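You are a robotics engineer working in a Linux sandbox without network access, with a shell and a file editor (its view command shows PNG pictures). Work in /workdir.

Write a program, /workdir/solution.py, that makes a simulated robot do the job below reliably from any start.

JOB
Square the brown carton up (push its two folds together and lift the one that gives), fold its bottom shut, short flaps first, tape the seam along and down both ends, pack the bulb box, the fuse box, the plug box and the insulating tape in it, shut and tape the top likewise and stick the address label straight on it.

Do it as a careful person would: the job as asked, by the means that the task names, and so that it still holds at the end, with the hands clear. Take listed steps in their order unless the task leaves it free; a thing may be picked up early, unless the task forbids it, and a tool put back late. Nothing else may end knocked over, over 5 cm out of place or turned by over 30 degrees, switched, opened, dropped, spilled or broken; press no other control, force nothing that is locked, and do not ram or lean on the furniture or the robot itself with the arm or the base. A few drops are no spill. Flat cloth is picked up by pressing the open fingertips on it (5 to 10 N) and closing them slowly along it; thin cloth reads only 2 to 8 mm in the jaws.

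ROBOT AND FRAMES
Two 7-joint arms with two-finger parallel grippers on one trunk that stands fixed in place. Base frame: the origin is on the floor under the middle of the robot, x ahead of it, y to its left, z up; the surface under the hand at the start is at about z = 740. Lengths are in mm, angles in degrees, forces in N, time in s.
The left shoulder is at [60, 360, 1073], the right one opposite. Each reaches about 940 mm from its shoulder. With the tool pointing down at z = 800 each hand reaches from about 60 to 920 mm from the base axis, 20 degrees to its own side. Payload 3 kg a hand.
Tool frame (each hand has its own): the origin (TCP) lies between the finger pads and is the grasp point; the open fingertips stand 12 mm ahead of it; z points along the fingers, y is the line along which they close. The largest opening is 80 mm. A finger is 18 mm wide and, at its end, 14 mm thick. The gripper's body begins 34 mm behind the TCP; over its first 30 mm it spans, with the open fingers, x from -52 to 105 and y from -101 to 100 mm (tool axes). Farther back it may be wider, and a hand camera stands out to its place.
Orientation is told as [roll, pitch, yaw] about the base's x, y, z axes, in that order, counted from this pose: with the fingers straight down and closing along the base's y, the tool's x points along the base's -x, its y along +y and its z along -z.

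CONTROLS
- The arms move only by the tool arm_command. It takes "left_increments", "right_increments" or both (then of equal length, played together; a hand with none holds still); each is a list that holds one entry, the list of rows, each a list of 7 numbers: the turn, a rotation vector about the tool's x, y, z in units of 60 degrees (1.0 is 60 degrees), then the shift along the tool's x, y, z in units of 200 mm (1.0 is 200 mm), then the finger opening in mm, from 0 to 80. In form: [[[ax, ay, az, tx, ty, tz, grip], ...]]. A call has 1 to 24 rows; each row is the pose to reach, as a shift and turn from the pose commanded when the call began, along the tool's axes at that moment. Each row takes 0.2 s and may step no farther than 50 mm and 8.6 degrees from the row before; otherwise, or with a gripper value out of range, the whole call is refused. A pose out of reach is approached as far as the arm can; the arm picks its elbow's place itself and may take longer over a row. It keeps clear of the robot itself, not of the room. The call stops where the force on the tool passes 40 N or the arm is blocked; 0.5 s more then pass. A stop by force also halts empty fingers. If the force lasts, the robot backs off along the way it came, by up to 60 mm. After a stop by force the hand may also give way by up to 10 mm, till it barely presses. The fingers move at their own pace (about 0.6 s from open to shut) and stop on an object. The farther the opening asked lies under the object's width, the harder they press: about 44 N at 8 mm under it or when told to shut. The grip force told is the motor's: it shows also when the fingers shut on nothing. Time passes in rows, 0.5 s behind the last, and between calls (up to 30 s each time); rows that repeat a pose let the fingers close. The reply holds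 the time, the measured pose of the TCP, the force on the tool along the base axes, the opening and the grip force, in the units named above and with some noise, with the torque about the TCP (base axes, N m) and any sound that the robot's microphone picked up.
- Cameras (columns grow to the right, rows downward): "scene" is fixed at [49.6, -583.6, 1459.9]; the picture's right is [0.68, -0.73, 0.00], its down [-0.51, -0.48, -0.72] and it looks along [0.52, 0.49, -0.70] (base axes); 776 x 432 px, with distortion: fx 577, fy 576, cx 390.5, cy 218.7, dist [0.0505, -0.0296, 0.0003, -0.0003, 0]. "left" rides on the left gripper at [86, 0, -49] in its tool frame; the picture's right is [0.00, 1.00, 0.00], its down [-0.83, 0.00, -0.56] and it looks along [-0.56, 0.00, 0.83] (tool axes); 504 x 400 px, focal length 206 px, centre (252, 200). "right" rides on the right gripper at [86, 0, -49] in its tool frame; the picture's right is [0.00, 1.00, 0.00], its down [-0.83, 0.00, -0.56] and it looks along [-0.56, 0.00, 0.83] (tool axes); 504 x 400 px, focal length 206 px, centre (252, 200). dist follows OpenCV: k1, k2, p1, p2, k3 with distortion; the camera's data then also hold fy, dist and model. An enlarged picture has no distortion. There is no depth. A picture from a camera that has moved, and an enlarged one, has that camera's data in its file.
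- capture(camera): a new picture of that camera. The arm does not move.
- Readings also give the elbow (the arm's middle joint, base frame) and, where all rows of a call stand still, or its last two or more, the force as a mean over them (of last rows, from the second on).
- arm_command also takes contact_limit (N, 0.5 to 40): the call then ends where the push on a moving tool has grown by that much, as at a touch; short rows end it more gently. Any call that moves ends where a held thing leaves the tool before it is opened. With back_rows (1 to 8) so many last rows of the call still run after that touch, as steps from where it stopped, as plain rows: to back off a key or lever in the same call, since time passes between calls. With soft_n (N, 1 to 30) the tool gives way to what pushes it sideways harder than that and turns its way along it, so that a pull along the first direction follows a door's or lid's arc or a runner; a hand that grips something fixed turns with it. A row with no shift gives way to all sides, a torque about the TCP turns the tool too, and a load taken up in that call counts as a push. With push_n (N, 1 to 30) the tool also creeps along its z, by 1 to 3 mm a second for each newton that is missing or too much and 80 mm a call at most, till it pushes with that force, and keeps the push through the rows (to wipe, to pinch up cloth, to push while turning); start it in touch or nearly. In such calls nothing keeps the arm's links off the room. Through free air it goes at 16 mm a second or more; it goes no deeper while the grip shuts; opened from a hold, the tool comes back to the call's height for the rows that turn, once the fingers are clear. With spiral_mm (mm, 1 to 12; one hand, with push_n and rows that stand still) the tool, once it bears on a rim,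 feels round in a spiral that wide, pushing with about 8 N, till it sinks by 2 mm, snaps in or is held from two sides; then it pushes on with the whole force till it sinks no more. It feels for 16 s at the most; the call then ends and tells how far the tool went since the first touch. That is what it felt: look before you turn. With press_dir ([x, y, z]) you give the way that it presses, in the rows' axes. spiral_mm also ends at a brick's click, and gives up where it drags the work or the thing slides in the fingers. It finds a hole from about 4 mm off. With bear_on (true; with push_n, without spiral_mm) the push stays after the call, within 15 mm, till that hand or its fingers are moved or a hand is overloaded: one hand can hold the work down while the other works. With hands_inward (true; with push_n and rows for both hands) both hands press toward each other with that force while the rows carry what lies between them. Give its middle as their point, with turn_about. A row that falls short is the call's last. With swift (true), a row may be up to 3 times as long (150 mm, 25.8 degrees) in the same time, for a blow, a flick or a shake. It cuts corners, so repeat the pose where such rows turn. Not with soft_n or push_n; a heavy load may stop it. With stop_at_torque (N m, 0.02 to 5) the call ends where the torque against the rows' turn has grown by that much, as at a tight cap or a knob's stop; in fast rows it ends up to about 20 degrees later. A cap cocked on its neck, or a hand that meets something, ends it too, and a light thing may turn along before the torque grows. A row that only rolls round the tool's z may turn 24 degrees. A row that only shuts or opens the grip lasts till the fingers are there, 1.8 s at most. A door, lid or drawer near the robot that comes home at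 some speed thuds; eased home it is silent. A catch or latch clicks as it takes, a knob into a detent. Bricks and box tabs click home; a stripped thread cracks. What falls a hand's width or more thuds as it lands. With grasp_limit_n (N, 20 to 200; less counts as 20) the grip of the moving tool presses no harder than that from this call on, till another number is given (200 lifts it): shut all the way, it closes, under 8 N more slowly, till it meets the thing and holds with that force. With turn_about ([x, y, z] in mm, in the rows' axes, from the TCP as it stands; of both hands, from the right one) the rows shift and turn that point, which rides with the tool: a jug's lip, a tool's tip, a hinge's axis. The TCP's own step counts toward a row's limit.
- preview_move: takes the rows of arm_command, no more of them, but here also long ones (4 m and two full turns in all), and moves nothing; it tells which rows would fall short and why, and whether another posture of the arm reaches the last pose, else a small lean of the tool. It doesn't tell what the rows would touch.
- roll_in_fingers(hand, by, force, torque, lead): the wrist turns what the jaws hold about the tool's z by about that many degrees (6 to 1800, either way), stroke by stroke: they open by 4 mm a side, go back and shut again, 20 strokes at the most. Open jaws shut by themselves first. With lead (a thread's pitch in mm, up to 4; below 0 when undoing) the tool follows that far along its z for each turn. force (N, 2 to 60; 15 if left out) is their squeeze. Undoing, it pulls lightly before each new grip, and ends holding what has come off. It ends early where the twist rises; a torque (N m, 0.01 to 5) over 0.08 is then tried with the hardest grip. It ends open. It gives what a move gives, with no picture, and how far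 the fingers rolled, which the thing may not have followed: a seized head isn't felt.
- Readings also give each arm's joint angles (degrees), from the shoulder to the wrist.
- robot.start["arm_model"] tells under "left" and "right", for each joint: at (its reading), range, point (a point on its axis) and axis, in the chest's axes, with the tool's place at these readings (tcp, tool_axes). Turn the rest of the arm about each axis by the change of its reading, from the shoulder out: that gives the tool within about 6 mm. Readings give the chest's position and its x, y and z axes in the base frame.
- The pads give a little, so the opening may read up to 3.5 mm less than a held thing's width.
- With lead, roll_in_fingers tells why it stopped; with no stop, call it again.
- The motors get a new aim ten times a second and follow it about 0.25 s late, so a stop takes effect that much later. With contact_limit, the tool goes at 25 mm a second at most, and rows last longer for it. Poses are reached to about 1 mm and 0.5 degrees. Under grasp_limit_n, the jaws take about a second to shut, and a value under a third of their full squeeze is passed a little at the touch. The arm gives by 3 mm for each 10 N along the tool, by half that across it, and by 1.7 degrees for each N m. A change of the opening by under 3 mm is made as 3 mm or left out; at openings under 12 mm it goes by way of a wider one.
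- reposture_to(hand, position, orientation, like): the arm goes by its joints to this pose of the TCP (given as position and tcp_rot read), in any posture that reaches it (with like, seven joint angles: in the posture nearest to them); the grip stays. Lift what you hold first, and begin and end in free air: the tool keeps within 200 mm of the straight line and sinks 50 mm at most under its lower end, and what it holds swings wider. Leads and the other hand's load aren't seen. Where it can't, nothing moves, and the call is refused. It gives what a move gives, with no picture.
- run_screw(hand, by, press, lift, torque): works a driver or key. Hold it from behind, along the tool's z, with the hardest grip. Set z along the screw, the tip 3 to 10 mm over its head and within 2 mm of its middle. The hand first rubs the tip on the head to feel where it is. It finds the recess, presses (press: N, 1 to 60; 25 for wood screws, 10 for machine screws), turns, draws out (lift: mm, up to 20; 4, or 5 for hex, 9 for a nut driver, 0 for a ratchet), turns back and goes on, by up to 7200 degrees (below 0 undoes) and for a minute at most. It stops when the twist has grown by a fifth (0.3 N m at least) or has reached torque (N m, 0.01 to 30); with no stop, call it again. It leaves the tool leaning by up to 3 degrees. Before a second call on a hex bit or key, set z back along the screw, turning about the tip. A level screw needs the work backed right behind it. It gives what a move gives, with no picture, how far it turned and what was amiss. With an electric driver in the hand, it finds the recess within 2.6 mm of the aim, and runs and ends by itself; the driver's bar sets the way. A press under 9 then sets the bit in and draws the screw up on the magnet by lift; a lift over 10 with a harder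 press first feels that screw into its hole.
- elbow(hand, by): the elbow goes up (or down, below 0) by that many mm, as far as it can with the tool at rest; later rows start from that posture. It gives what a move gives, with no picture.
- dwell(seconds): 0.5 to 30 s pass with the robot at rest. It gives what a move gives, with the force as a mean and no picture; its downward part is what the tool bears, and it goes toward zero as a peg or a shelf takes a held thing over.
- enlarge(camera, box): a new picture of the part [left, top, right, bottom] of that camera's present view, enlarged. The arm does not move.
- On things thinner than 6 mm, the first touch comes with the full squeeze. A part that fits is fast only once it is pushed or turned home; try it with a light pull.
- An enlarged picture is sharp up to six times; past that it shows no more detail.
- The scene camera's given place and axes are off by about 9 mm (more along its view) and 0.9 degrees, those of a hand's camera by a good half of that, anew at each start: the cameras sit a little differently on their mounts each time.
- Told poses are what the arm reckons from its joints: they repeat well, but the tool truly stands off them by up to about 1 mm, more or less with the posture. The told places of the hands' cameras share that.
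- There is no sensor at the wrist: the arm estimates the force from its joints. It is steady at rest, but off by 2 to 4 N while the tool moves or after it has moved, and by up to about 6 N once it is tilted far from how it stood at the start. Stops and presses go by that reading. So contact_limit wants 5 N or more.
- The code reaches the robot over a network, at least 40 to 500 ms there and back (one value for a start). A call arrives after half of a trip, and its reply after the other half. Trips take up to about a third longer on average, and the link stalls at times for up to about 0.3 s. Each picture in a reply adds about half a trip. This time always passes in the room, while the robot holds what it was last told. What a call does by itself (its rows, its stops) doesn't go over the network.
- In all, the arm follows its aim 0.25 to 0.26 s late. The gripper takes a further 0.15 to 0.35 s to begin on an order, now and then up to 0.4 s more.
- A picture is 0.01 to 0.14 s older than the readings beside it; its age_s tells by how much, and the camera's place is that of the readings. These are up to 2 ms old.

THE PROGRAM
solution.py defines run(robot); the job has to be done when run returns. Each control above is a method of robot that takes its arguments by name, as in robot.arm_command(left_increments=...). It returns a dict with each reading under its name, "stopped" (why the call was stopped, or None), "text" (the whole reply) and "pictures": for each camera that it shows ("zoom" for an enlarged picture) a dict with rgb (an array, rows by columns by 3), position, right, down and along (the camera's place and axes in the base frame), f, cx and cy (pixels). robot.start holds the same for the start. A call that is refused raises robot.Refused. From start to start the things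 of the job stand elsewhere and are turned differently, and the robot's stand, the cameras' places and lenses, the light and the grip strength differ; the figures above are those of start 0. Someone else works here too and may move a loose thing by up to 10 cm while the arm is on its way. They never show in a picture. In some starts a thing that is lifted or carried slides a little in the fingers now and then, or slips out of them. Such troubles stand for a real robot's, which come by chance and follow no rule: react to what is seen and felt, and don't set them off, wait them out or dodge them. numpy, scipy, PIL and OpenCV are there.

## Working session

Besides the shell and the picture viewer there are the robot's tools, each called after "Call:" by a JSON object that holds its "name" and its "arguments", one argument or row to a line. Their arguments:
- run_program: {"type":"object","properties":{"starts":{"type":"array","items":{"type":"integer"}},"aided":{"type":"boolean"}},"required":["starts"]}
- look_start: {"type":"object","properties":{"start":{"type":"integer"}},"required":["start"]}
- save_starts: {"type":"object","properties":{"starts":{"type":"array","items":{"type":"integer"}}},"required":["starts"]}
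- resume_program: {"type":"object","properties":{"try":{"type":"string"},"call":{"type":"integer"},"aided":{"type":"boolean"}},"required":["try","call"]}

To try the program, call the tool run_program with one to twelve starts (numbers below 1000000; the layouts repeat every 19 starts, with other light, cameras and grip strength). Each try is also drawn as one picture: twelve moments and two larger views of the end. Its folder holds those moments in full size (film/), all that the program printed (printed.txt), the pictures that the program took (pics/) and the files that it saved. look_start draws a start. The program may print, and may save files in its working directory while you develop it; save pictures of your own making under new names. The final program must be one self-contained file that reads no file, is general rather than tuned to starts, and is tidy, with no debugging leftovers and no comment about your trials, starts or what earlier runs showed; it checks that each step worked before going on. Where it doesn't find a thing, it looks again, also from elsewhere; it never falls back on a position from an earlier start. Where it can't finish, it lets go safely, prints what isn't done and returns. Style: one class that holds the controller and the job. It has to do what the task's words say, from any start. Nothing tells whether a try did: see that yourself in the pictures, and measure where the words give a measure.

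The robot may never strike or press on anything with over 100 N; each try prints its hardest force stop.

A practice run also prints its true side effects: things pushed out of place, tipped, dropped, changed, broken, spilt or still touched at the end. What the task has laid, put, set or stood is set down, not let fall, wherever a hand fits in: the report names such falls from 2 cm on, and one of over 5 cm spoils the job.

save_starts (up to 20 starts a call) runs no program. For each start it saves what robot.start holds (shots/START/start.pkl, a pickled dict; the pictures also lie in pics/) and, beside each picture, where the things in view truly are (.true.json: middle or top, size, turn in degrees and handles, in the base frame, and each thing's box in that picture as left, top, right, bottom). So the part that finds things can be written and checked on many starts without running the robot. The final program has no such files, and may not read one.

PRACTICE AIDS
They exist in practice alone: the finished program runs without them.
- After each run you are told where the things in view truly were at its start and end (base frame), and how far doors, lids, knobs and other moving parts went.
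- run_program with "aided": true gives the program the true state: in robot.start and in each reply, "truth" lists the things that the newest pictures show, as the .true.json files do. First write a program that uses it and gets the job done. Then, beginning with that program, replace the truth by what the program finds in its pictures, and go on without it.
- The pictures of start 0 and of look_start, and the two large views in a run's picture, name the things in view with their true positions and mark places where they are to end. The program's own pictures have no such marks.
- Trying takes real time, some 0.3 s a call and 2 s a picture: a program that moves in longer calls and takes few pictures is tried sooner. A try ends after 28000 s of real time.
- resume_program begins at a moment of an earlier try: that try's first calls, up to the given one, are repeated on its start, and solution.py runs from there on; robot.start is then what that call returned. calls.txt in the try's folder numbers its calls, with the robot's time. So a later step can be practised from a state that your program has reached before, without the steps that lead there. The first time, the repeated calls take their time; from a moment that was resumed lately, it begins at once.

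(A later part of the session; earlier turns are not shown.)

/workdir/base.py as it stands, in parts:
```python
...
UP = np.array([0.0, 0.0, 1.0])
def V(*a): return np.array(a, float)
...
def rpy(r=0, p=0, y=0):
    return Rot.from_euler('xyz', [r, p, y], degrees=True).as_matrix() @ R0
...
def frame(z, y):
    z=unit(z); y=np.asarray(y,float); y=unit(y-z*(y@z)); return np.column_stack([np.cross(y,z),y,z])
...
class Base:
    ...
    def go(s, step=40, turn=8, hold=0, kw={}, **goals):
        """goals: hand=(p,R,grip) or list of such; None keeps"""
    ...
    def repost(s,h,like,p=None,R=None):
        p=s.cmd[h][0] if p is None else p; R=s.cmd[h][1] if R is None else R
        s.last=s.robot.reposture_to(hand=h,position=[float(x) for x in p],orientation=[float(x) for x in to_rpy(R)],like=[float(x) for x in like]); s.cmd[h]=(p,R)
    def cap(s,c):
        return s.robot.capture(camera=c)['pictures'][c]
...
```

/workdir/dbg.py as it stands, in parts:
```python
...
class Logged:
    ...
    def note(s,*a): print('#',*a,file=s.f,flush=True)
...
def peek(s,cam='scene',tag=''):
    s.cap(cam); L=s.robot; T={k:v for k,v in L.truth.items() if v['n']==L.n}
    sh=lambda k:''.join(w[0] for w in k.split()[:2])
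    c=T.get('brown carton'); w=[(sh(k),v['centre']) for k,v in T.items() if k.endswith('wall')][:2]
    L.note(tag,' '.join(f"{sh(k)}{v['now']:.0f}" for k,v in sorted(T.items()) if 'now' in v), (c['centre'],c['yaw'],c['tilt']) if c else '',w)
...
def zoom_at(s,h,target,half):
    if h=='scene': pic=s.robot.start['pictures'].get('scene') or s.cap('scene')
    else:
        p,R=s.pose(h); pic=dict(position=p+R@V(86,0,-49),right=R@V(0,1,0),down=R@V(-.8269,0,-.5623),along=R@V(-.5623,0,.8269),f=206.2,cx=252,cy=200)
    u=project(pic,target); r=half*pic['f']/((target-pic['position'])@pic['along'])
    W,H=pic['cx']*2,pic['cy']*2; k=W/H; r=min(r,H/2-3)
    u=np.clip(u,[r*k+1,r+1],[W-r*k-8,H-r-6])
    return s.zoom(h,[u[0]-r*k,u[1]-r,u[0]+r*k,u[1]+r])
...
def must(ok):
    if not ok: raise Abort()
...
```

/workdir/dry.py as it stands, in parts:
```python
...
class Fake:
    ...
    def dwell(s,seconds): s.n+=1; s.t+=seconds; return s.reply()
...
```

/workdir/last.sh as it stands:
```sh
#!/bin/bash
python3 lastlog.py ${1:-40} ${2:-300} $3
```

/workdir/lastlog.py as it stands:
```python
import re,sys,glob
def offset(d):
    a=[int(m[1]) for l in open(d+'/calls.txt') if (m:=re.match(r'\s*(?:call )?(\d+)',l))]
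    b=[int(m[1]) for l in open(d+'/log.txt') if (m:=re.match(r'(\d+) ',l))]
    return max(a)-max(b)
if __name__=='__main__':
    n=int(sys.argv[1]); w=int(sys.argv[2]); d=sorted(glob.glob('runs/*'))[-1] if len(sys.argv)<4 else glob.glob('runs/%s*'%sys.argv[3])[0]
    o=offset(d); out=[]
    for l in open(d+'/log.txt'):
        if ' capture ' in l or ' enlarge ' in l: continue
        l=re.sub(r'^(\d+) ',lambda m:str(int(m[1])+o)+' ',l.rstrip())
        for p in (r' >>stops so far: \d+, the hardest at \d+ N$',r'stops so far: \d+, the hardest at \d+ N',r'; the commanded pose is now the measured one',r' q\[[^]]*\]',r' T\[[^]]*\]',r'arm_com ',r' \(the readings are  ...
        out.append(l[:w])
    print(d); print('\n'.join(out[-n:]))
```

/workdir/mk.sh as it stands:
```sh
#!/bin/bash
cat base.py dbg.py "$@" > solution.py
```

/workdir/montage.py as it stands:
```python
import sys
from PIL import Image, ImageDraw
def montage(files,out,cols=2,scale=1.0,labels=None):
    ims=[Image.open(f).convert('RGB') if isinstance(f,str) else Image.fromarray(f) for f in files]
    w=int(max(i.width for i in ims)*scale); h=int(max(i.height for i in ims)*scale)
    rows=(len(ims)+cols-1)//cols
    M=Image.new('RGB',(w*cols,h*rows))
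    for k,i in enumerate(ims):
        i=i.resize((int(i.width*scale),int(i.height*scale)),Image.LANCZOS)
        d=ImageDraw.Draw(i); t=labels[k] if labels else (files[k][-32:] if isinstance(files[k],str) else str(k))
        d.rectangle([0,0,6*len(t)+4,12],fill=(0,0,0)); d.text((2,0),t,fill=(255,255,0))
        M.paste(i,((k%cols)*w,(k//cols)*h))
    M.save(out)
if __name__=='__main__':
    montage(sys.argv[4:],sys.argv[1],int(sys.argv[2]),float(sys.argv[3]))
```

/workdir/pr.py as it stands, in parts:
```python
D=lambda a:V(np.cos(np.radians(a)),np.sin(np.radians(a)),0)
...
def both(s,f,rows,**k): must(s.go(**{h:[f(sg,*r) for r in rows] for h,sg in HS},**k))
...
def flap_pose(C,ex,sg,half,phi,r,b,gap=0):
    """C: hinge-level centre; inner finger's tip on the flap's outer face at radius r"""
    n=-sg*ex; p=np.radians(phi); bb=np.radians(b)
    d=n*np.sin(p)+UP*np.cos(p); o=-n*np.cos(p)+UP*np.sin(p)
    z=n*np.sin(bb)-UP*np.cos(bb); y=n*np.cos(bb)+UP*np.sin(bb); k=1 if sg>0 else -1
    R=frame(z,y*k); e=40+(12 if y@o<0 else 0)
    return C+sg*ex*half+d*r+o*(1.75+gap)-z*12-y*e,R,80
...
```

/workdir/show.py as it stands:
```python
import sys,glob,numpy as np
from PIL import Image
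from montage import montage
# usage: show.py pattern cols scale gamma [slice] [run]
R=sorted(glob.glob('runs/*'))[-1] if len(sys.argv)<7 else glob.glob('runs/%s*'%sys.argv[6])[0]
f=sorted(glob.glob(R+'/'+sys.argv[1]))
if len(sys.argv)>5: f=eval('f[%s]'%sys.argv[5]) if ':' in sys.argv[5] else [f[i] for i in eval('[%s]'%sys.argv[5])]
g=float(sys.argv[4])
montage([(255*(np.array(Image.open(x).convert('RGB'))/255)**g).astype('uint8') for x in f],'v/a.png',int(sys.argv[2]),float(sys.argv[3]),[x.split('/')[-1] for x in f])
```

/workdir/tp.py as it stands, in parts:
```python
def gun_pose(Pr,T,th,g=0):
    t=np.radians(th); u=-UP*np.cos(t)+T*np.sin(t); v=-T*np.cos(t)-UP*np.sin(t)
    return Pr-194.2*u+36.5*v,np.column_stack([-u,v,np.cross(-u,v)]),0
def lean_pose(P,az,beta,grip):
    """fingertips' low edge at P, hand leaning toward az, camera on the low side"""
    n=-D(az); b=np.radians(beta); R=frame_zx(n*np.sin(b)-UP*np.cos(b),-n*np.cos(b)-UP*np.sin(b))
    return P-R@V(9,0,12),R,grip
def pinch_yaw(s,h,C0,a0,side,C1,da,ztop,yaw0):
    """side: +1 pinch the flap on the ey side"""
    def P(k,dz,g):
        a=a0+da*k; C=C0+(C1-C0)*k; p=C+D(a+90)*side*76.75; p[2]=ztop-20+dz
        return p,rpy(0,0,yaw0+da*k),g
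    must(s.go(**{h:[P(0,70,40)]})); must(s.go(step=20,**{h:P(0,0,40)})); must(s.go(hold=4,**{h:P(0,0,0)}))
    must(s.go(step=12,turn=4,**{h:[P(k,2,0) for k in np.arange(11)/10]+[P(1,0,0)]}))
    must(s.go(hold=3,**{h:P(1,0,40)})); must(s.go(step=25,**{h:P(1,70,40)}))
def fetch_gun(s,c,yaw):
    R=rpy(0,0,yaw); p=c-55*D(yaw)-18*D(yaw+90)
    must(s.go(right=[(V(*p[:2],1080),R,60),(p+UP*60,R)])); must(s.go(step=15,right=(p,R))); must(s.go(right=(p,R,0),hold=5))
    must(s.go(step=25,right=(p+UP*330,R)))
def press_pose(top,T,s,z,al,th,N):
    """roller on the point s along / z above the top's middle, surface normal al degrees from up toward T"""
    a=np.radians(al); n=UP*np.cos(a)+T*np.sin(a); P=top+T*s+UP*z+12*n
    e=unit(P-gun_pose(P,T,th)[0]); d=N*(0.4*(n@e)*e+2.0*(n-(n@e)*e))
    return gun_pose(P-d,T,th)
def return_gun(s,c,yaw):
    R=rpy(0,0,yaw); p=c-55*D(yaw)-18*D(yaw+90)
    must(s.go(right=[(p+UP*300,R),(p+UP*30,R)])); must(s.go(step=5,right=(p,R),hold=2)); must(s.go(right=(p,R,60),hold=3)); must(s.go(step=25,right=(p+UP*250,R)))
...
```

View /workdir/v/a.png

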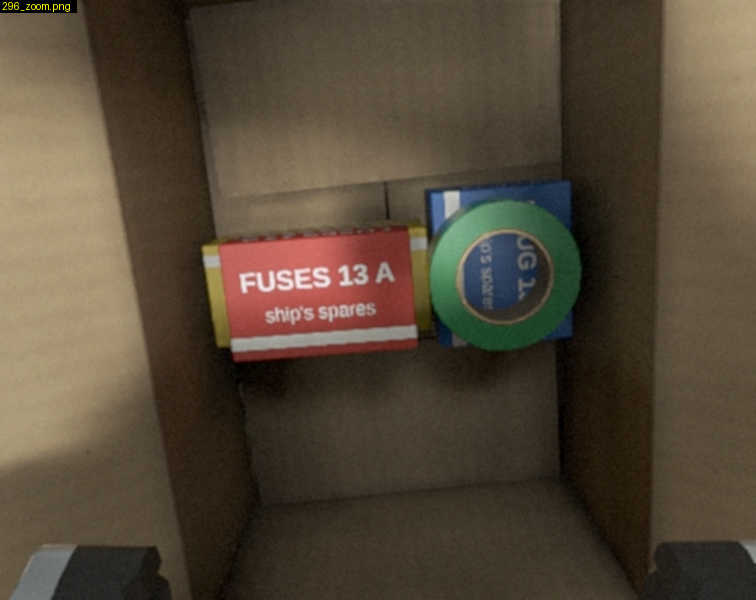

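```bash
cd /workdir && for r in 030 033 034 035; do echo "== $r"; sed -n '/^def main/,$p' runs/${r}_start15/solution.py; done; for r in 039 040 041; do echo "== $r"; sed -n '/^def main/,$p' runs/${r}_start15/solution.py; done
```

```text
== 030
def main(s,L):
    C1=V(415,-290,865); a=-76
    turn90(s,V(442,-297,818.5),-85,C1,a)
    peek(s,'scene','stood'); peek(s,'left')
    C=V(415,-290,911.5); f=lambda sg,phi,r,b,gap=0:flap_pose(C,D(a),sg,111.75,phi,r,b,gap)
    both(s,f,[(0,130,30,25),(0,50,30,15)],step=25)
    both(s,f,[(p,50,30) for p in range(0,91,10)],step=8); peek(s,'scene','at 90')
    both(s,f,[(p,50,30) for p in range(80,19,-10)],step=8); peek(s,'scene','back')
    both(s,f,[(p,50-max(0,p-90)*.2,30) for p in range(30,131,10)],step=8); peek(s,'scene','at 130')
    both(s,f,[(p,45,30) for p in range(120,49,-10)],step=8); peek(s,'scene','back')
== 033
def main(s,L):
    a=-75.5; s.grip={'left':80,'right':80}
    C=V(414.5,-289,912); f=lambda sg,phi,r,b,gap=0:flap_pose(C,D(a),sg,111.75,phi,r,b,gap)
    both(s,f,[(p,48-max(0,p-90)*.15,15) for p in range(70,151,10)],step=12); peek(s,'scene','150')
    L.dwell(seconds=15)
    both(s,f,[(p,45,15) for p in range(140,64,-15)],step=12); peek(s,'scene','back')
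    both(s,f,[(50,50,20),(10,150,30,0)],step=25)
    C=V(414.5,-289,916); g=lambda sg,phi,r,gap=0:long_pose(C,D(a),sg,phi,r,gap)
    must(s.go(**{h:(g(sg,0,160,15)[0]+D(a)*sg*90,g(sg,0,160,15)[1],0) for h,sg in HS}))
    both(s,g,[(0,160,15),(0,58,12)],step=25)
    both(s,g,[(p,58) for p in range(0,31,10)],step=6); peek(s,'scene','30')
    both(s,g,[(p,55) for p in range(40,61,10)],step=6); peek(s,'scene','60')
    both(s,g,[(p,45) for p in range(70,91,10)],step=6,hold=2); peek(s,'scene','90')
    L.dwell(seconds=15)
    both(s,g,[(p,50) for p in range(80,29,-10)],step=8); peek(s,'scene','back')
== 034
def main(s,L):
    C0=V(414,-289,0); C1=V(500,-245,0); a=18
    must(s.go(left=(V(450,60,1100),rpy(0,0,0))))
    pinch_yaw(s,'right',C0,-75,1,C1,a-180+75,991,105); peek(s,'scene','yawed')
    C=C1+UP*916; f=lambda sg,phi,r,b,gap=0:flap_pose(C,D(a-90),sg,76.75,phi,r,b,gap)
    both(s,f,[(0,150,42,25),(0,52,42,15)],step=30)
    both(s,f,[(p,52-p/9,42) for p in range(0,91,10)],step=8); peek(s,'scene','at 90')
    L.dwell(seconds=12)
    both(s,f,[(75,45,42),(60,48,42),(45,50,42,5),(20,150,42,20)],step=15); peek(s,'scene','back')
    T=-D(a); top=C1+UP*917.7
    must(s.go(left=(V(450,60,1100),rpy(0,0,0))))
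    fetch_gun(s,V(517,-577,769),11)
    must(s.go(right=[(V(520,-480,1150),rpy(45,0,11)),gun_pose(top-T*150+UP*60,T,5)]))
    H=lambda dz:lean_pose(top+T*50+UP*dz,a+126,28,80)
    must(s.go(left=H(90))); must(s.go(step=8,left=H(-1.5),hold=2)); peek(s,'scene','held')
    must(s.go(step=15,right=gun_pose(top-T*140-UP*55,T,5)))
    for d in (0,4,8): must(s.go(step=3,right=gun_pose(top-T*(125.5-d)-UP*55,T,5),hold=2))
    peek(s,'scene','touch'); s.cap('left')
    for z in (-40,-25,-10): must(s.go(step=3,right=gun_pose(top-T*(125.5-8)+UP*z,T,5),hold=2))
    s.cap('left')
== 035
def main(s,L):
    a=18; T=-D(a); top=V(499.5,-246.3,917.7); s.grip['right']=0
    s.repost('right',[-48,55,70,85,38,82,83],*gun_pose(top-T*150+UP*60,T,5)[:2])
    H=lambda dz:lean_pose(top+T*50+UP*dz,a+126,28,80)
    must(s.go(left=H(90))); must(s.go(step=8,left=H(-1.5),hold=2)); peek(s,'scene','held')
    must(s.go(step=15,right=gun_pose(top-T*140-UP*55,T,5)))
    for d in (0,4,8): must(s.go(step=3,right=gun_pose(top-T*(125.5-d)-UP*55,T,5),hold=2))
    peek(s,'scene','touch'); zoom_at(s,'scene',top-T*113,90)
    for z in (-40,-25,-10): must(s.go(step=3,right=gun_pose(top-T*(125.5-8)+UP*z,T,5),hold=2))
    zoom_at(s,'scene',top-T*113,90)
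    must(s.go(step=3,right=[gun_pose(top-T*(113.5+r*np.cos(t))+UP*(r2*np.sin(t)),T,5) for t,r,r2 in((0,4,4),(.5,7,8),(1,9,9),(1.57,9,9))],hold=2))
    must(s.go(step=4,right=gun_pose(top-T*70+UP*9,T,5),hold=2)); peek(s,'scene','on top'); zoom_at(s,'scene',top-T*113,90); s.cap('left')
== 039
def main(s,L):
    a=18; T=-D(a); top=V(499.5,-246.3,917.7); s.grip['right']=0
    G=lambda x,z,th:gun_pose(top+T*x+UP*z,T,th); Q=lambda *r:press_pose(top,T,*r)
    th=15
    must(s.go(step=15,right=[G(-140,40,th),G(-135,-55,th)]))
    must(s.go(step=3,right=Q(-113.5,-55,-90,th,8),hold=3))
    must(s.go(step=5,right=Q(-113.5,-8,-90,th,8),hold=2))
    must(s.go(step=3,right=G(-110,12,th),hold=2))
    must(s.go(step=12,turn=4,right=G(-104,11.5,-11),hold=2))
    must(s.go(step=2,right=Q(-104,0,0,-11,12),hold=2))
    must(s.go(step=6,right=Q(-60,0,0,-11,12),hold=2))
    H=lambda x,dz,az:lean_pose(top+T*x+UP*dz,a+az,28,80)
    must(s.go(step=5,left=H(50,20,126),hold=2)); peek(s,'scene','released')
    p,R,g=H(0,60,100); must(s.go(left=(p+D(a+90)*150,R)))
    for x,t in((0,-20),(50,-35),(100,-50)): must(s.go(step=10,turn=3,right=Q(x,0,0,t,12 if t>-30 else 7),hold=2))
    must(s.go(left=H(-60,50,80))); must(s.go(step=6,left=H(-60,-3,80),hold=2)); peek(s,'scene','held')
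    must(s.go(step=4,turn=3,right=[Q(111,0,0,-58,5)]+[Q(111+2.5*k,-3*k,90*k,-58,5) for k in(.25,.5,.75,1)],hold=2))
    must(s.go(step=3,right=Q(113.5,-10,90,-58,7),hold=2))
    must(s.go(step=5,right=Q(113.5,-55,90,-58,7),hold=2)); peek(s,'scene','end')
    for t in(-50,-44,-38,-32,-26): must(s.go(step=8,turn=2,right=Q(113.5,-55,90,t,6),hold=2))
    must(s.go(step=8,right=G(150,-40,-26))); must(s.go(step=15,right=G(150,60,-26)))
    peek(s,'scene','off')
== 040
def main(s,L):
    a=18; T=-D(a); top=V(499.5,-246.3,917.7); s.grip['right']=0
    G=lambda x,z,th:gun_pose(top+T*x+UP*z,T,th); Q=lambda *r:press_pose(top,T,*r)
    for x in(110,120,128,136,144): must(s.go(step=4,right=G(x,7,-50),hold=3))
    must(s.go(step=4,right=G(140,-8,-50),hold=3))
    for x in(130,125,120,115): must(s.go(step=4,right=G(x,-12,-50),hold=3))
    must(s.go(step=5,right=G(115,-60,-50),hold=2)); peek(s,'scene','end')
    for t in(-44,-38,-32,-26,-20): must(s.go(step=8,turn=2,right=G(115,-60,t),hold=2))
    must(s.go(step=8,right=G(150,-60,-20))); must(s.go(step=15,right=G(150,60,-20)))
    p,R=s.cmd['right']; must(s.go(step=25,right=[(p+V(50,-100,50),R)])); must(s.go(step=25,right=[(p+V(100,-250,150),R)]))
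    p,R=s.cmd['left']; must(s.go(step=15,left=(p+UP*130,R)))
    peek(s,'scene','off');zoom_at(s,'scene',top,140)
    p,R=cam_pose(top-T*113-UP*30,190,-118,48)
    must(s.go(left=[(p+UP*80,R),(p,R)])); zoom_at(s,'left',top-T*90-UP*20,110)
    p,R=cam_pose(top+T*113-UP*30,200,-25,42)
    must(s.go(left=[(p+UP*100,R),(p,R)])); zoom_at(s,'left',top+T*90-UP*20,110)
== 041
def main(s,L):
    a=18; T=-D(a); top=V(499.5,-246.3,917.7); s.grip['right']=0
    G=lambda x,z,th:gun_pose(top+T*x+UP*z,T,th); Q=lambda *r:press_pose(top,T,*r)
    must(s.go(step=4,right=G(128,-60,-50),hold=2))
    for x,z,t in((136,-60,-50),(142,-57,-40),(146,-55,-30),(149,-52,-20),(151,-50,-10),(153,-48,0),(163,-48,0),(178,-48,0),(198,-48,0),(218,-48,0),(248,-48,0)): 
        must(s.go(step=10,turn=3,right=G(x,z,t),hold=2))
    must(s.go(step=25,right=G(248,80,0)))
    p,R=s.cmd['right']; must(s.go(step=25,right=[(p+V(50,-100,50),R)])); must(s.go(step=25,right=[(p+V(150,-250,100),R)]))
    p,R=s.cmd['left']; must(s.go(step=15,left=(p+UP*130,R)))
    peek(s,'scene','off');zoom_at(s,'scene',top,140)
    p,R=cam_pose(top-T*113-UP*30,190,-118,48)
    must(s.go(left=[(p+UP*80,R),(p,R)])); zoom_at(s,'left',top-T*90-UP*20,110)
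    p,R=cam_pose(top+T*113-UP*30,200,-25,42)
    must(s.go(left=[(p+UP*100,R),(p,R)])); zoom_at(s,'left',top+T*90-UP*20,110)
```

```bash
cd /workdir && cat > e3.py <<'E'
def main(s,L):
    a=4.5; C=V(519,-261.5,842.5); ex=D(a-90); s.grip={'left':80,'right':80}
    def sweep(sg,out,z,b=10):
        n=-sg*ex; bb=np.radians(b); zz=n*np.sin(bb)-UP*np.cos(bb); y=n*np.cos(bb)+UP*np.sin(bb); k=1 if sg>0 else -1
        return C+sg*ex*(76.75+out)+UP*z-zz*12+y*40,frame(zz,y*k),80
    f=lambda sg,phi,r,b,gap=0:flap_pose(C,ex,sg,76.75,phi,r,b,gap)
    must(s.go(right=(V(480,-450,1050),rpy(0,0,a)),left=(V(450,50,1050),rpy(0,0,a)),kw=dict(grasp_limit_n=200)))
    both(s,f,[(-35,170,35,20),(-50,100,35,20),(-50,62,35,14)],step=20)
    both(s,f,[(p,60,35) for p in range(-40,11,10)],step=8,hold=10); peek(s,'scene','at 10')
    both(s,f,[(-10,60,35,5),(-15,150,35,10)],step=15); peek(s,'scene','rest')
    must(s.go(left=(V(450,160,1100),rpy(0,0,0))))
    C1=V(440,-285,0)
    pinch_yaw(s,'right',C,a,-1,C1+UP*842.5,100,917.5,a); peek(s,'scene','yawed')
    a=-75.5
    must(s.go(right=(V(450,-450,1050),rpy(0,0,14))))
    C=C1+UP*838.5; f=lambda sg,phi,r,b,gap=0:flap_pose(C,D(a),sg,111.75,phi,r,b,gap)
    both(s,f,[(0,130,30,25),(0,50,30,15)],step=25)
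    both(s,f,[(p,50,30-p/6) for p in range(0,91,10)],step=8); peek(s,'scene','at 90')
    both(s,f,[(p,48-max(0,p-90)*.15,15) for p in range(100,151,10)],step=12); peek(s,'scene','150')
    L.dwell(seconds=15)
    both(s,f,[(p,45,15) for p in range(140,64,-15)],step=12)
    both(s,f,[(50,50,20),(10,150,30,0)],step=25); peek(s,'scene','back')
E
./mk.sh pr.py tp.py pk.py e3.py && PAR="035:104 039:120 040:131 041:153 042:158 043:170 044:183 046:203" python3 dry.py 047 242 | tail -50
```

```text
dry ok 25 calls 62 s
```

Call:
{"name": "resume_program", "arguments": {
  "try": "047_start15",
  "call": 242,
  "aided": true
}}

```text
start 15: the program ran to its end; ended at 753 s after 25 calls; force stops 0; side effects: none; picture: runs/048_start15/film.png
truly, at the start (base frame, mm): brown carton middle [427.0, -180.0, 742.0], turned -83.0 degrees; bulb box middle [330.0, 7.0, 760.0], turned -36.0 degrees; brown carton inside top [383.0, -186.0, 818.0], turned -83.0 degrees; fuse box middle [395.0, 105.0, 752.0], turned -99.0 degrees; plug box middle [560.0, 116.0, 760.0], turned -168.0 degrees; insulating tape middle [430.0, 17.0, 749.0], turned 88.0 degrees; address label middle [575.0, -6.0, 815.0], turned -111.0 degrees; label feeder middle [599.0, -15.0, 777.0], turned -111.0 degrees; brown carton back top flap middle [533.0, -319.0, 751.0], turned to 0.0 degrees (shut 90.0, open 0.0); brown carton back wall middle [445.0, -329.0, 751.0], turned to 178.0 degrees (shut 90.0, open 0.0); box file middle [813.0, 65.0, 890.0], turned -88.0 degrees; brown carton right top flap middle [533.0, -354.0, 744.0], turned to -0.0 degrees (shut 90.0, open 0.0); brown carton right wall middle [449.0, -364.0, 744.0], turned to 2.0 degrees (shut 90.0, open 0.0);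 brown carton back bottom flap middle [356.0, -340.0, 751.0], turned to 0.0 degrees (shut 90.0, open 0.0); brown carton right bottom flap middle [364.0, -374.0, 744.0], turned to -0.0 degrees (shut 90.0, open 0.0); brown carton front top flap middle [515.0, -170.0, 742.0], turned to 0.0 degrees (shut 90.0, open 0.0)
truly, at the end (base frame, mm): brown carton middle [365.0, -306.0, 792.0], turned 105.0 degrees; bulb box middle [466.0, -277.0, 764.0], turned 15.0 degrees; brown carton inside top [439.0, -287.0, 748.0], turned 105.0 degrees; fuse box middle [464.0, -279.0, 796.0], turned -166.0 degrees; plug box middle [398.0, -297.0, 764.0], turned 105.0 degrees; insulating tape middle [400.0, -296.0, 793.0], turned 72.0 degrees; address label middle [575.0, -6.0, 815.0], turned -111.0 degrees; brown carton right top flap middle [421.0, -213.0, 839.0], turned to 90.9 degrees (shut 90.0, open 0.0); brown carton left top flap middle [457.0, -357.0, 839.0], turned to 90.1 degrees (shut 90.0, open 0.0); brown carton right wall middle [411.0, -177.0, 792.0], turned to 88.5 degrees (shut 90.0, open 0.0); brown carton left wall middle [467.0, -393.0, 792.0], turned to 88.5 degrees (shut 90.0, open 0.0); brown carton back top flap middle [516.0, -263.0, 881.0], turned to -4.5 degrees (shut 90.0, open 0.0); brown carton front top flap middle [362.0, -307.0, 881.0], turned to -4.8 degrees (shut 90.0, open 0.0); brown carton right bottom flap middle [421.0, -213.0, 746.0], turned to 89.9 degrees (shut 90.0, open 0.0); brown carton left bottom flap middle [457.0, -357.0, 746.0], turned to 89.9 degrees (shut 90.0, open 0.0); brown carton back wall middle [513.0, -264.0, 792.0], turned to 91.5 degrees (shut 90.0, open 0.0)
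truly, parts that move: brown carton back top flap turns from 90 (shut) to 0 (open) degrees: 0 at the start, -52 to 11.2 on the way, -4.5 at the end; brown carton back wall turns from 90 (shut) to 0 (open) degrees: 178 at the start, 91.5 to 178 on the way, 91.5 at the end; brown carton right top flap turns from 90 (shut) to 0 (open) degrees: -0 at the start, -0 to 149.7 on the way, 90.9 at the end; brown carton right wall turns from 90 (shut) to 0 (open) degrees: 2 at the start, 2 to 88.5 on the way, 88.5 at the end; brown carton back bottom flap turns from 90 (shut) to 0 (open) degrees: 0 at the start, 0 to 90.3 on the way, 90.2 at the end; brown carton right bottom flap turns from 90 (shut) to 0 (open) degrees: -0 at the start, -0 to 90 on the way, 89.9 at the end; brown carton front top flap turns from 90 (shut) to 0 (open) degrees: 0 at the start, -54.3 to 10.9 on the way, -4.8 at the end; brown carton left top flap turns from 90 (shut) to 0 (open) degrees: -1.2 at the start, -1.2 to 148.3 on the way, 90.1 at the end
```

```bash
cd /workdir; python3 show.py 'pics/*zoom.png' 3 1.0 0.8 -3: runs/041_start15; ./last.sh 30 330 runs/041_start15
```

```text
Traceback (most recent call last):
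  File "/workdir/show.py", line 5, in <module>
    R=sorted(glob.glob('runs/*'))[-1] if len(sys.argv)<7 else glob.glob('runs/%s*'%sys.argv[6])[0]
                                                              ~~~~~~~~~~~~~~~~~~~~~~~~~~~~~~~~~^^^
IndexError: list index out of range
Traceback (most recent call last):
  File "/workdir/lastlog.py", line 7, in <module>
    n=int(sys.argv[1]); w=int(sys.argv[2]); d=sorted(glob.glob('runs/*'))[-1] if len(sys.argv)<4 else glob.glob('runs/%s*'%sys.argv[3])[0]
                                                                                                      ~~~~~~~~~~~~~~~~~~~~~~~~~~~~~~~~~^^^
IndexError: list index out of range
```

View /workdir/v/a.png

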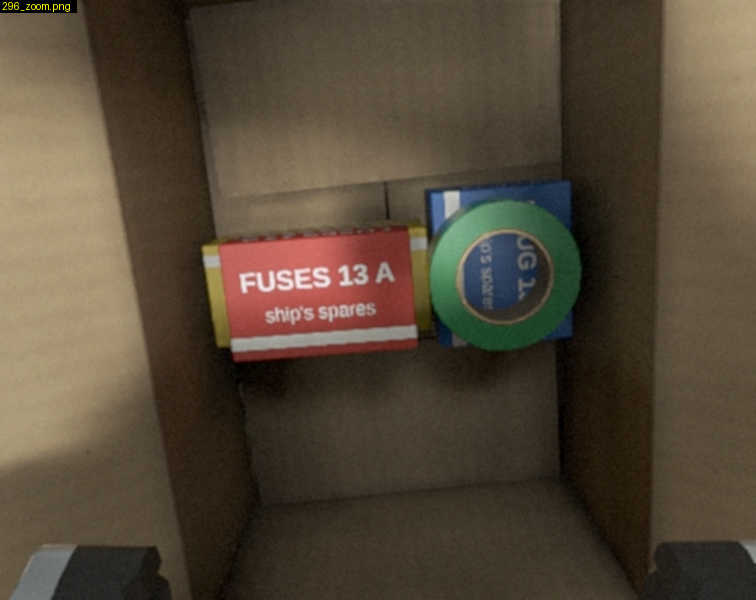

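```bash
cd /workdir && python3 show.py 'pics/*zoom.png' 3 1.0 0.8 -3: 041; ./last.sh 30 330 041; ./last.sh 24 300 040; ./last.sh 30 300 039
```

```text
runs/041_start15
132 t423.7   |r [259.4 -325.4 1009.6] [89.9 38.6 18.2] F[-0.2 -1.2 -5.7] w23.4 g33
133 t424.9   |r [251.8 -327.1 1009.5] [89.8 38.6 18.2] F[-1.6 0.1 -4.9] w23.4 g33
134 t426.7   |r [272.6 -320.2 1032.7] [89.9 48.4 17.8] F[-1.5 0.5 -5.6] w23.4 g33
135 t428.5   |r [298.2 -311.7 1049.5] [89.8 58.4 17.9] F[-1.1 0.2 -5.5] w23.4 g32
136 t430.4   |r [326.7 -302.8 1062.1] [89.7 68.4 18.0] F[-0.5 -0.8 -5.2] w22.6 g33
137 t432.2   |r [355.1 -293.0 1071.8] [92.2 79.9 20.6] F[-13.9 -3.4 16.0] w22.6 g33
138 t434.0   |r [386.8 -281.8 1074.5] [167.5 89.4 95.7] F[-9.1 -2.9 25.9] w24.2 g33
139 t435.3   |r [377.7 -285.1 1071.4] [119.8 89.0 47.9] F[-6.5 -1.7 17.3] w24.2 g33
140 t436.7   |r [364.5 -289.8 1067.8] [98.6 88.6 26.6] F[-2.8 -0.5 1.2] w22.9 g33
141 t438.3   |r [345.3 -296.4 1065.5] [93.1 88.4 21.2] F[0.9 0.7 -5.2] w22.1 g33
142 t439.8   |r [326.2 -302.6 1064.7] [91.9 88.6 20.0] F[-1.4 -0.7 -5.1] w22.1 g33
143 t441.6   |r [297.8 -311.7 1064.0] [92.3 88.6 20.4] F[-0.7 -0.6 -4.7] w22.1 g33 >>heard: snap / 
144 t443.4   |r [294.9 -312.9 1192.7] [89.1 88.6 17.1] F[-1.2 0.9 -4.8] w22.1 g33
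145 t445.1   |r [344.0 -413.7 1242.4] [91.9 88.6 20.0] F[-1.5 0.7 -6.0] w22.1 g33
146 t447.3   |r [443.2 -562.9 1294.0] [90.7 88.6 18.9] F[-1.3 1.4 -4.2] w22.1 g34
147 t449.7   |l [556.9 -229.4 1054.5] [-0.3 -27.7 -81.4] F[0.1 0.8 -1.6] w79.8 g0
# off bb90 bt1 bw92 fb90 lb91 lw88 rb92 rw88 ([474.0, -170.0, 866.0], -161.0, 90) [('lw', [603.0, -207.0, 866.0]), ('bw', [521.0, -316.0, 866.0])]
151 t452.6   |l [622.7 -180.1 983.0] [-0.4 -7.5 -118.1] F[-0.1 2.0 0.0] w79.8 g0
153 t456.4   |l [342.4 -257.8 986.2] [0.3 -13.4 -25.3] F[0.7 1.7 0.5] w79.8 g0
runs/040_start15
121 t402.9   |r [275.8 -318.7 1076.8] [89.8 39.9 17.8] F[-0.9 0.1 -1.7] w22.6 g33
122 t404.8   |r [265.5 -322.5 1077.5] [90.1 39.9 18.0] F[-0.5 0.1 -1.7] w22.6 g33
123 t406.6   |r [258.7 -324.6 1076.8] [90.2 40.7 18.0] F[-1.3 -0.1 -7.0] w22.1 g32
124 t408.4   |r [251.2 -327.4 1077.5] [89.9 40.0 17.8] F[-1.5 0.5 -5.7] w22.1 g33
125 t410.1   |r [243.7 -329.6 1077.2] [90.0 39.8 17.9] F[-1.6 -0.6 -4.9] w22.1 g33
126 t412.1   |r [247.1 -328.1 1062.4] [90.0 39.8 17.9] F[-0.9 0.5 -3.5] w22.1 g33
127 t413.9   |r [256.9 -325.4 1057.7] [90.0 40.2 17.8] F[-3.5 -1.0 -4.3] w22.1 g33
128 t415.6   |r [260.4 -324.1 1058.0] [90.0 41.0 17.9] F[-6.6 -0.9 -4.0] w22.1 g32 >>heard: rip / 
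129 t417.2   |r [265.1 -322.6 1057.9] [90.0 41.1 17.8] F[-6.4 -0.8 -4.0] w22.6 g32 >>heard: rip / 
130 t418.8   |r [269.7 -320.8 1058.1] [90.0 41.2 17.9] F[-6.0 -0.3 -4.4] w23.1 g33
131 t421.8   |r [270.1 -320.4 1010.5] [90.1 41.2 17.9] F[-5.9 -1.7 -5.0] w23.4 g33 >>heard: rip / 
# end bb90 bt1 bw92 fb90 ft2 lb91 lt-1 rb91 ([475.0, -170.0, 866.0], -161.0, 90) [('bw', [521.0, -317.0, 866.0])]
133 t423.9   |r [284.2 -315.4 1023.4] [90.1 46.9 18.2] F[-12.7 -5.3 -0.6] w23.4 g33
134 t425.5   |r [300.1 -309.6 1035.7] [90.1 52.9 18.4] F[-19.0 -5.3 7.2] w24.2 g33
135 t427.3   |r [317.3 -304.1 1046.2] [91.0 58.7 19.1] F[-20.6 -6.4 17.2] w25.2 g33
136 t428.8  stopped in row 5 (right hand): the force on the tool passed its limit at 40 N |r [334.6 -298.1 1056.4] [91.4 64.6 19.9] F[-5.7 -1.5 0.4] w25.2 g33 >> / stopped in row 5 (right hand): the force on the tool passed its limit at 40 N
# ABORT
#  bb90 bt1 bw92 fb90 ft1 lb91 lt-1 rb91 ([481.0, -168.0, 866.0], -161.0, 90) [('bw', [527.0, -314.0, 866.0])]
runs/039_start15
105 t368.6   |r [709.1 -178.6 1040.2] [-89.3 74.9 -161.4] F[-0.8 0.8 -4.4] w22.1 g33
106 t371.4   |r [688.3 -185.3 1046.5] [-88.9 76.6 -161.3] F[2.6 3.0 -5.3] w22.1 g33
107 t374.4   |r [688.9 -185.5 1093.2] [-88.7 76.4 -161.0] F[4.1 0.8 -6.1] w22.4 g33 >>heard: rip, rip / 
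108 t376.6   |r [685.6 -185.9 1107.7] [-89.1 75.3 -161.3] F[0.3 0.2 -4.1] w22.4 g32 >>heard: rip / 
109 t379.2   |r [597.0 -213.4 1127.8] [89.7 78.6 17.5] F[0.6 -0.1 0.6] w22.1 g33
110 t380.9   |r [597.9 -213.9 1123.8] [90.6 77.6 18.2] F[3.8 2.1 -0.5] w22.1 g33
111 t383.5   |r [554.8 -226.4 1126.5] [89.2 77.8 17.2] F[1.7 1.5 9.9] w25.2 g33
112 t385.4   |l [453.8 -261.8 947.0] [0.2 -27.8 -35.9] F[-0.3 0.2 -0.6] w79.8 g0
# released bb90 bt1 bw92 fb90 ft2 rb91 rt1 rw88 ([474.0, -169.0, 866.0], -161.0, 90) [('rw', [391.0, -279.0, 866.0]), ('bw', [520.0, -316.0, 866.0])]
114 t387.3   |l [453.5 -104.7 988.4] [-0.1 -27.7 -61.4] F[1.5 0.6 0.0] w79.8 g0
115 t390.4   |r [466.0 -256.5 1120.2] [89.9 69.7 17.8] F[-0.6 0.5 3.5] w24.4 g33 >>heard: rip, rip / 
116 t393.6   |r [370.0 -287.3 1105.1] [89.7 54.8 17.6] F[-1.2 1.3 1.1] w22.9 g33 >>heard: rip, rip / 
117 t396.6   |r [279.3 -316.3 1075.6] [89.9 40.3 17.9] F[-0.8 1.1 -0.8] w22.9 g33 >>heard: rip, rip / 
118 t398.3   |l [556.8 -228.4 976.8] [-0.6 -27.5 -81.5] F[0.3 1.5 -0.3] w79.8 g0
119 t401.1   |l [557.5 -229.2 933.1] [-0.1 -28.2 -81.6] F[0.3 0.6 16.2] w79.6 g0
# held bb90 bt2 bw92 fb90 ft2 lb91 lt-1 rb91 ([475.0, -170.0, 866.0], -161.0, 90) [('bw', [520.0, -317.0, 866.0])]
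121 t404.9   |r [246.7 -326.7 1054.0] [89.9 31.0 18.0] F[-1.6 0.2 2.7] w22.6 g33
122 t406.4   |r [248.0 -326.0 1048.6] [90.0 30.5 18.1] F[-2.9 -0.8 3.2] w22.9 g33
123 t409.2   |r [248.7 -326.1 1003.8] [90.0 29.6 18.2] F[-2.3 -0.9 6.5] w28.3 g33 >>heard: rip / 
# end bb90 bt1 bw92 fb90 ft2 lb91 lt-1 rb91 ([474.0, -170.0, 866.0], -161.0, 90) [('bw', [520.0, -317.0, 866.0])]
125 t411.4   |r [267.8 -319.7 1022.1] [90.0 37.4 18.2] F[-2.9 -0.8 6.8] w29.4 g33 >>heard: rip / 
126 t413.2   |r [284.6 -314.2 1034.9] [90.1 42.7 18.1] F[-3.1 0.1 7.6] w29.9 g33 >>heard: rip / 
127 t414.9   |r [302.6 -308.7 1045.2] [90.3 48.8 18.3] F[-3.8 0.3 9.6] w31.2 g33
128 t416.7   |r [320.7 -303.0 1054.0] [90.5 54.4 18.5] F[-3.9 -0.8 13.1] w32.8 g33 >>heard: rip / 
129 t418.5   |r [335.8 -297.3 1060.8] [90.7 61.2 19.5] F[-20.2 -7.3 22.4] w35.1 g33
130 t420.2   |r [306.5 -307.3 1068.7] [90.1 63.7 18.1] F[-0.3 0.7 1.0] w35.1 g32 >>heard: rip / 
131 t422.2   |r [306.3 -307.1 1168.3] [90.2 65.0 18.3] F[-0.5 0.2 -4.9] w22.6 g33 >>heard: rip / 
# off bb90 bt2 bw92 fb90 ft1 lb91 lt-1 rb91 ([474.0, -171.0, 866.0], -161.0, 90) [('bw', [519.0, -318.0, 866.0])]
```

View /workdir/v/a.png

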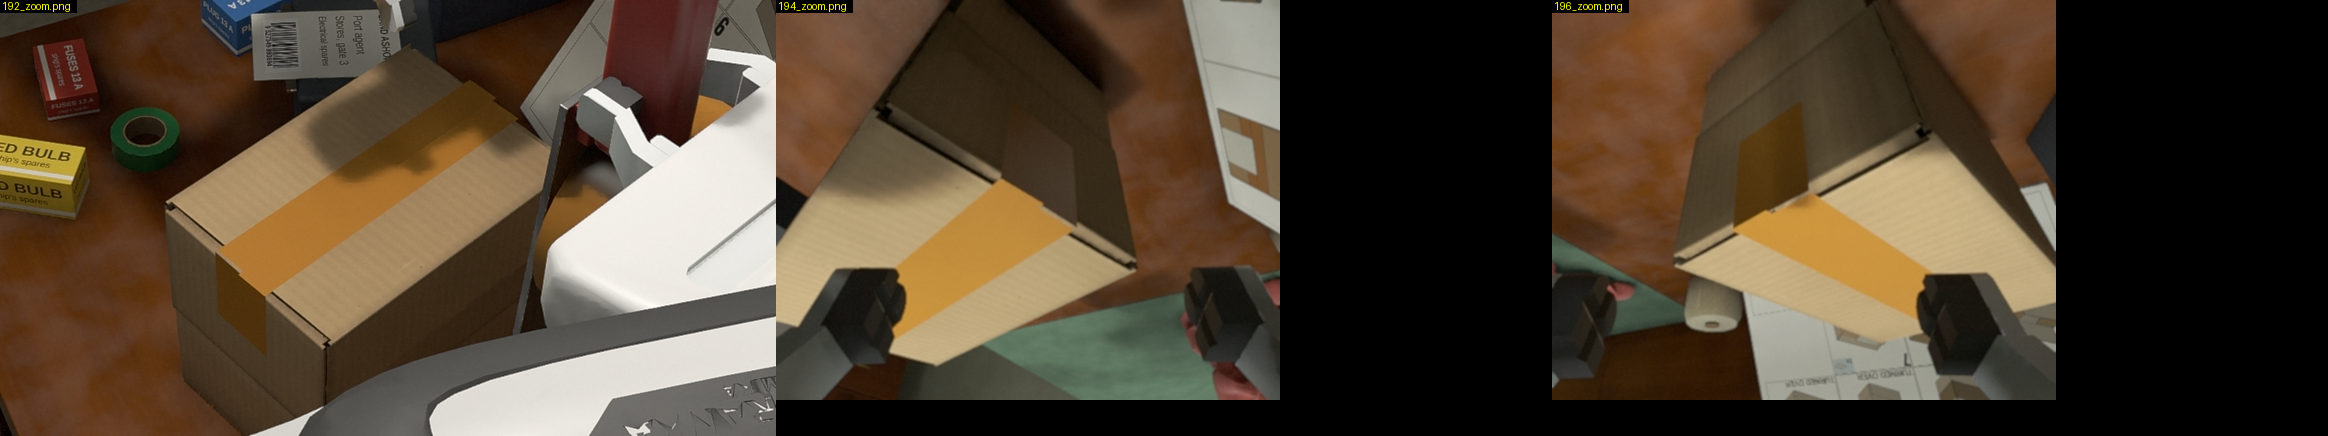

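```bash
cd /workdir && cat >> tp.py <<'E'
def stroke(s,top,a,like=[-48,55,70,85,38,82,83]):
    T=-D(a); G=lambda x,z,th:gun_pose(top+T*x+UP*z,T,th); Q=lambda *r:press_pose(top,T,*r)
    H=lambda x,dz,az:lean_pose(top+T*x+UP*dz,a+az,28,80)
    s.repost('right',like,*G(-150,90,10)[:2])
    must(s.go(left=H(50,90,126))); must(s.go(step=8,left=H(50,-1.5,126),hold=2)); peek(s,'scene','held')
    th=15
    must(s.go(step=15,right=[G(-140,40,th),G(-135,-55,th)]))
    must(s.go(step=3,right=Q(-113.5,-55,-90,th,8),hold=3))
    must(s.go(step=5,right=Q(-113.5,-8,-90,th,8),hold=2))
    must(s.go(step=3,right=G(-112,14,th),hold=2))
    must(s.go(step=12,turn=4,right=G(-95,13,-11),hold=2))
    must(s.go(step=2,right=Q(-93,0,0,-11,10),hold=2))
    must(s.go(step=6,right=Q(-55,0,0,-11,10),hold=2))
    must(s.go(step=5,left=H(50,20,126),hold=2)); peek(s,'scene','released')
    p,R,g=H(0,60,100); must(s.go(left=(p+D(a+90)*150,R)))
    for x,t in((0,-20),(50,-35),(100,-50)): must(s.go(step=10,turn=3,right=Q(x,0,0,t,10 if t>-30 else 7),hold=2))
    must(s.go(left=H(-60,50,80))); must(s.go(step=6,left=H(-60,-3,80),hold=2)); peek(s,'scene','held')
    for x,z in((110,7),(128,7),(144,7),(140,-8),(125,-12),(115,-12)): must(s.go(step=4,right=G(x,z,-50),hold=2))
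    must(s.go(step=5,right=G(115,-60,-50),hold=2)); peek(s,'scene','end')
    for x,t in((150,-50),(180,-40),(205,-25),(230,-12),(255,0)): must(s.go(step=10,turn=3,right=G(x,-58,t),hold=1))
    must(s.go(step=25,right=G(250,120,0)))
    p,R=s.cmd['left']; must(s.go(step=15,left=(p+UP*130,R)))
E
cat > e3.py <<'E'
def main(s,L):
    C0=V(439,-287,0); C1=V(500,-245,0); a=18; s.grip={'left':80,'right':80}
    must(s.go(left=(V(450,160,1100),rpy(0,0,0))))
    pinch_yaw(s,'right',C0,-75,1,C1,a-180+75,917.5,105); peek(s,'scene','yawed')
    C=C1+UP*842.5; f=lambda sg,phi,r,b,gap=0:flap_pose(C,D(a-90),sg,76.75,phi,r,b,gap)
    both(s,f,[(0,150,42,25),(0,52,42,18)],step=30)
    both(s,f,[(p,52-p/9,42) for p in range(0,91,10)],step=8); peek(s,'scene','at 90')
    L.dwell(seconds=12)
    both(s,f,[(75,45,42),(60,48,42),(45,50,42,5),(20,150,42,20)],step=15); peek(s,'scene','back')
    must(s.go(left=(V(450,60,1100),rpy(0,0,0))))
    must(s.go(right=(V(500,-560,1000),rpy(0,0,11)))); s.cap('right'); g=L.truth['red tape gun']; L.note(g)
    fetch_gun(s,V(*g['centre']),g['yaw'])
    top=C1+UP*844.2
    must(s.go(right=[(V(520,-480,1150),rpy(45,0,11))]))
    stroke(s,top,a)
    must(s.go(left=(V(450,60,1100),rpy(0,0,0))))
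    s.repost('right',[-25,20,-10,110,0,70,-40],V(470,-560,1100),rpy(0,0,11))
    return_gun(s,V(517,-577,769),11); s.cap('right'); L.note(L.truth['red tape gun'])
    peek(s,'scene','off');zoom_at(s,'scene',top,140)
E
./mk.sh pr.py tp.py pk.py e3.py && PAR="035:104 039:120 040:131 041:153 042:158 043:170 044:183 046:203 047:242" python3 dry.py 048 267 | tail -50
```

```text
21 gap 413 | r [ 466. -605.  769.] [ 0. -0. 11.] err 0 marg 34(j4) clear (-16, 'handle') q[-34  25   2 140  -3  15 -40]
22 gap 415 | r [ 466. -605. 1099.] [ 0. -0. 11.] err 0 marg 31(j4) clear (-5, 'handle') q[-35 -14   4 130   1  64 -43]
24 reposture 1.4915312283600651e-05 [-44.  60.  66.  82.  37.  82.  84.]
28 gap 150 | r [ 710. -177.  967.] [ -90.   75. -162.] err 0 marg 36(j7) clear (-18, 'leaflet') q[-29  60  39  79  50  89  71]
29 gap 131 | r [ 688. -184.  972.] [ -90.   75. -162.] err 0 marg 40(j2) clear (-16, 'leaflet') q[-29  54  36  85  54  90  68]
60 reposture 4.954880099577666e-07 [-19. -17.  -6. 133.  -2.  64. -35.]
61 gap 403 | r [ 466. -605.  799.] [ 0.  0. 11.] err 0 marg 32(j4) clear (1, 'handle') q[-22  20  -8 141   8  19 -48]
62 gap 398 | r [ 466. -605.  769.] [ 0.  0. 11.] err 0 marg 33(j4) clear (-16, 'handle') q[-23  25  -6 140  10  15 -49]
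dry ok 68 calls 141 s/workdir/dry.py:42: UserWarning: Gimbal lock detected. Setting third angle to zero since it is not possible to uniquely determine all angles.
  return s.reply()
```

```bash
cd /workdir && sed -i 's/C1=V(500,-245,0); a=18/C1=V(485,-245,0); a=15/' e3.py && sed -i 's/    th=15/    th=8/; s/G(-150,90,10)/G(-140,110,5)/' tp.py && ./mk.sh pr.py tp.py pk.py e3.py && PAR="035:104 039:120 040:131 041:153 042:158 043:170 044:183 046:203 047:242" python3 dry.py 048 267 all 2>/dev/null | sed -n '24,62p' | cut -c1-220
```

```text
30 gap 109 | r [ 653. -200. 1027.] [ -90.   82. -165.] err 0 marg 49(j2) clear (47, 'leaflet') q[-43  46  48  99  53  85  62]
31 gap 134 | r [ 654. -200. 1045.] [ -90.   82. -165.] err 0 marg 54(j2) clear (68, 'leaflet') q[-43  44  48  99  54  86  63]
32 gap 81 | r [ 576. -221. 1055.] [90. 79. 15.] err 0 marg 57(j2) clear (86, 'leaflet') q[-55  32  53 116  58  88  38]
33 gap 77 | r [ 574. -221. 1050.] [90. 79. 15.] err 0 marg 57(j4) clear (155, 'leaflet') q[-55  32  52 117  57  88  37]
34 gap 58 | r [ 537. -231. 1050.] [90. 79. 15.] err 0 marg 50(j4) clear (160, 'leaflet') q[-59  26  54 124  59  91  34]
35 gap 49 | l [ 438. -259.  879.] [ -0. -28. -39.] err 0 marg 45(j6) clear (109, 'table') q[ 64  37  -7 104 -23  14  42]
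37 gap 59 | l [ 447. -102.  919.] [ -0. -28. -65.] err 0 marg 37(j6) clear (102, 'label feeder') q[ 12  20  35 133 -16   4  -7]
38 gap 111 | r [ 451. -254. 1047.] [90. 70. 15.] err 0 marg 36(j4) clear (195, 'leaflet') q[-70  11  56 138  61 100  16]
39 gap 118 | r [ 354. -280. 1032.] [90. 55. 15.] err 0 marg 23(j4) clear (191, 'roll') q[-76  -5  53 151  58 112 -11]
40 gap 147 | r [ 262. -305. 1002.] [90. 40. 15.] err 0 marg 12(j4) clear (176, 'table') q[-80 -12  48 162  47 114 -38]
41 gap 159 | l [ 543. -232.  909.] [ -0. -28. -85.] err 0 marg 41(j6) clear (99, 'label feeder') q[ 16  49  40  92 -20  27 -29]
42 gap 160 | l [ 543. -232.  856.] [ -0. -28. -85.] err 0 marg 45(j2) clear (61, 'label feeder') q[ 18  54  37  91 -21  23 -30]
44 gap 175 | r [ 258. -306. 1004.] [90. 40. 15.] err 0 marg 12(j4) clear (177, 'table') q[-81 -13  48 162  47 115 -38]
45 gap 180 | r [ 240. -311. 1004.] [90. 40. 15.] err 0 marg 10(j4) clear (179, 'table') q[-86 -16  51 164  44 118 -42]
46 gap 195 | r [ 225. -315. 1004.] [90. 40. 15.] err 0 marg 9(j4) clear (179, 'table') q[-96 -22  60 165  43 122 -47]
47 gap 198 | r [ 229. -314.  989.] [90. 40. 15.] err 0 marg 9(j4) clear (164, 'table') q[-107  -24   74  164   45  122  -51]
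48 gap 184 | r [ 243. -310.  985.] [90. 40. 15.] err 0 marg 11(j4) clear (160, 'table') q[-113  -32   84  161   49  128  -56]
49 gap 175 | r [ 253. -307.  985.] [90. 40. 15.] err 0 marg 13(j4) clear (160, 'table') q[-115  -37   87  159   51  132  -58]
50 gap 167 | r [ 253. -307.  937.] [90. 40. 15.] err 0 marg 15(j4) clear (112, 'table') q[-126  -46  103  157   55  133  -67]
52 gap 174 | r [ 219. -316.  939.] [90. 40. 15.] err 0 marg 14(j4) clear (112, 'table') q[-125  -51  101  160   50  134  -75]
53 gap 195 | r [ 218. -317.  958.] [90. 50. 15.] err 0 marg 14(j4) clear (121, 'table') q[-122  -54   96  160   48  139  -67]
54 gap 166 | r [ 240. -311.  978.] [90. 65. 15.] err 0 marg 14(j4) clear (151, 'table') q[-118  -53   92  158   49  142  -47]
55 gap 141 | r [ 258. -306.  984.] [90. 78. 15.] err 0 marg 16(j4) clear (163, 'handle') q[-116  -50   90  157   52  142  -28]
56 gap 119 | r [ 274. -302.  980.] [75. 90.  0.] err 0 marg 17(j4) clear (161, 'handle') q[-117  -47   92  156   55  140  -12]
57 gap 128 | r [ 279. -300. 1158.] [75. 90.  0.] err 0 marg 18(j4) clear (181, 'handle') q[-88 -44  46 153  53 154  18]
58 gap 137 | l [ 543. -232.  986.] [ -0. -28. -85.] err 0 marg 47(j2) clear (72, 'label feeder') q[ 14  42  43  91 -16  34 -30]
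59 gap 136 | l [ 450.   60. 1100.] [-0.  0. -0.] err 0 marg 48(j4) clear (131, 'box file') q[  1 -13  35 126   8  65  31]
60 reposture 4.954880099577666e-07 [-19. -17.  -6. 133.  -2.  64. -35.]
61 gap 403 | r [ 466. -605.  799.] [ 0.  0. 11.] err 0 marg 32(j4) clear (1, 'handle') q[-22  20  -8 141   8  19 -48]
62 gap 398 | r [ 466. -605.  769.] [ 0.  0. 11.] err 0 marg 33(j4) clear (-16, 'handle') q[-23  25  -6 140  10  15 -49]
63 gap 398 | r [ 466. -605.  769.] [ 0.  0. 11.] err 0 marg 34(j4) clear (9, 'roll') q[-23  25  -6 140  10  15 -49]
64 gap 402 | r [ 466. -605. 1019.] [ 0.  0. 11.] err 0 marg 31(j4) clear (15, 'handle') q[-19  -9 -12 137  -2  52 -40]
dry ok 68 calls 141 s
```

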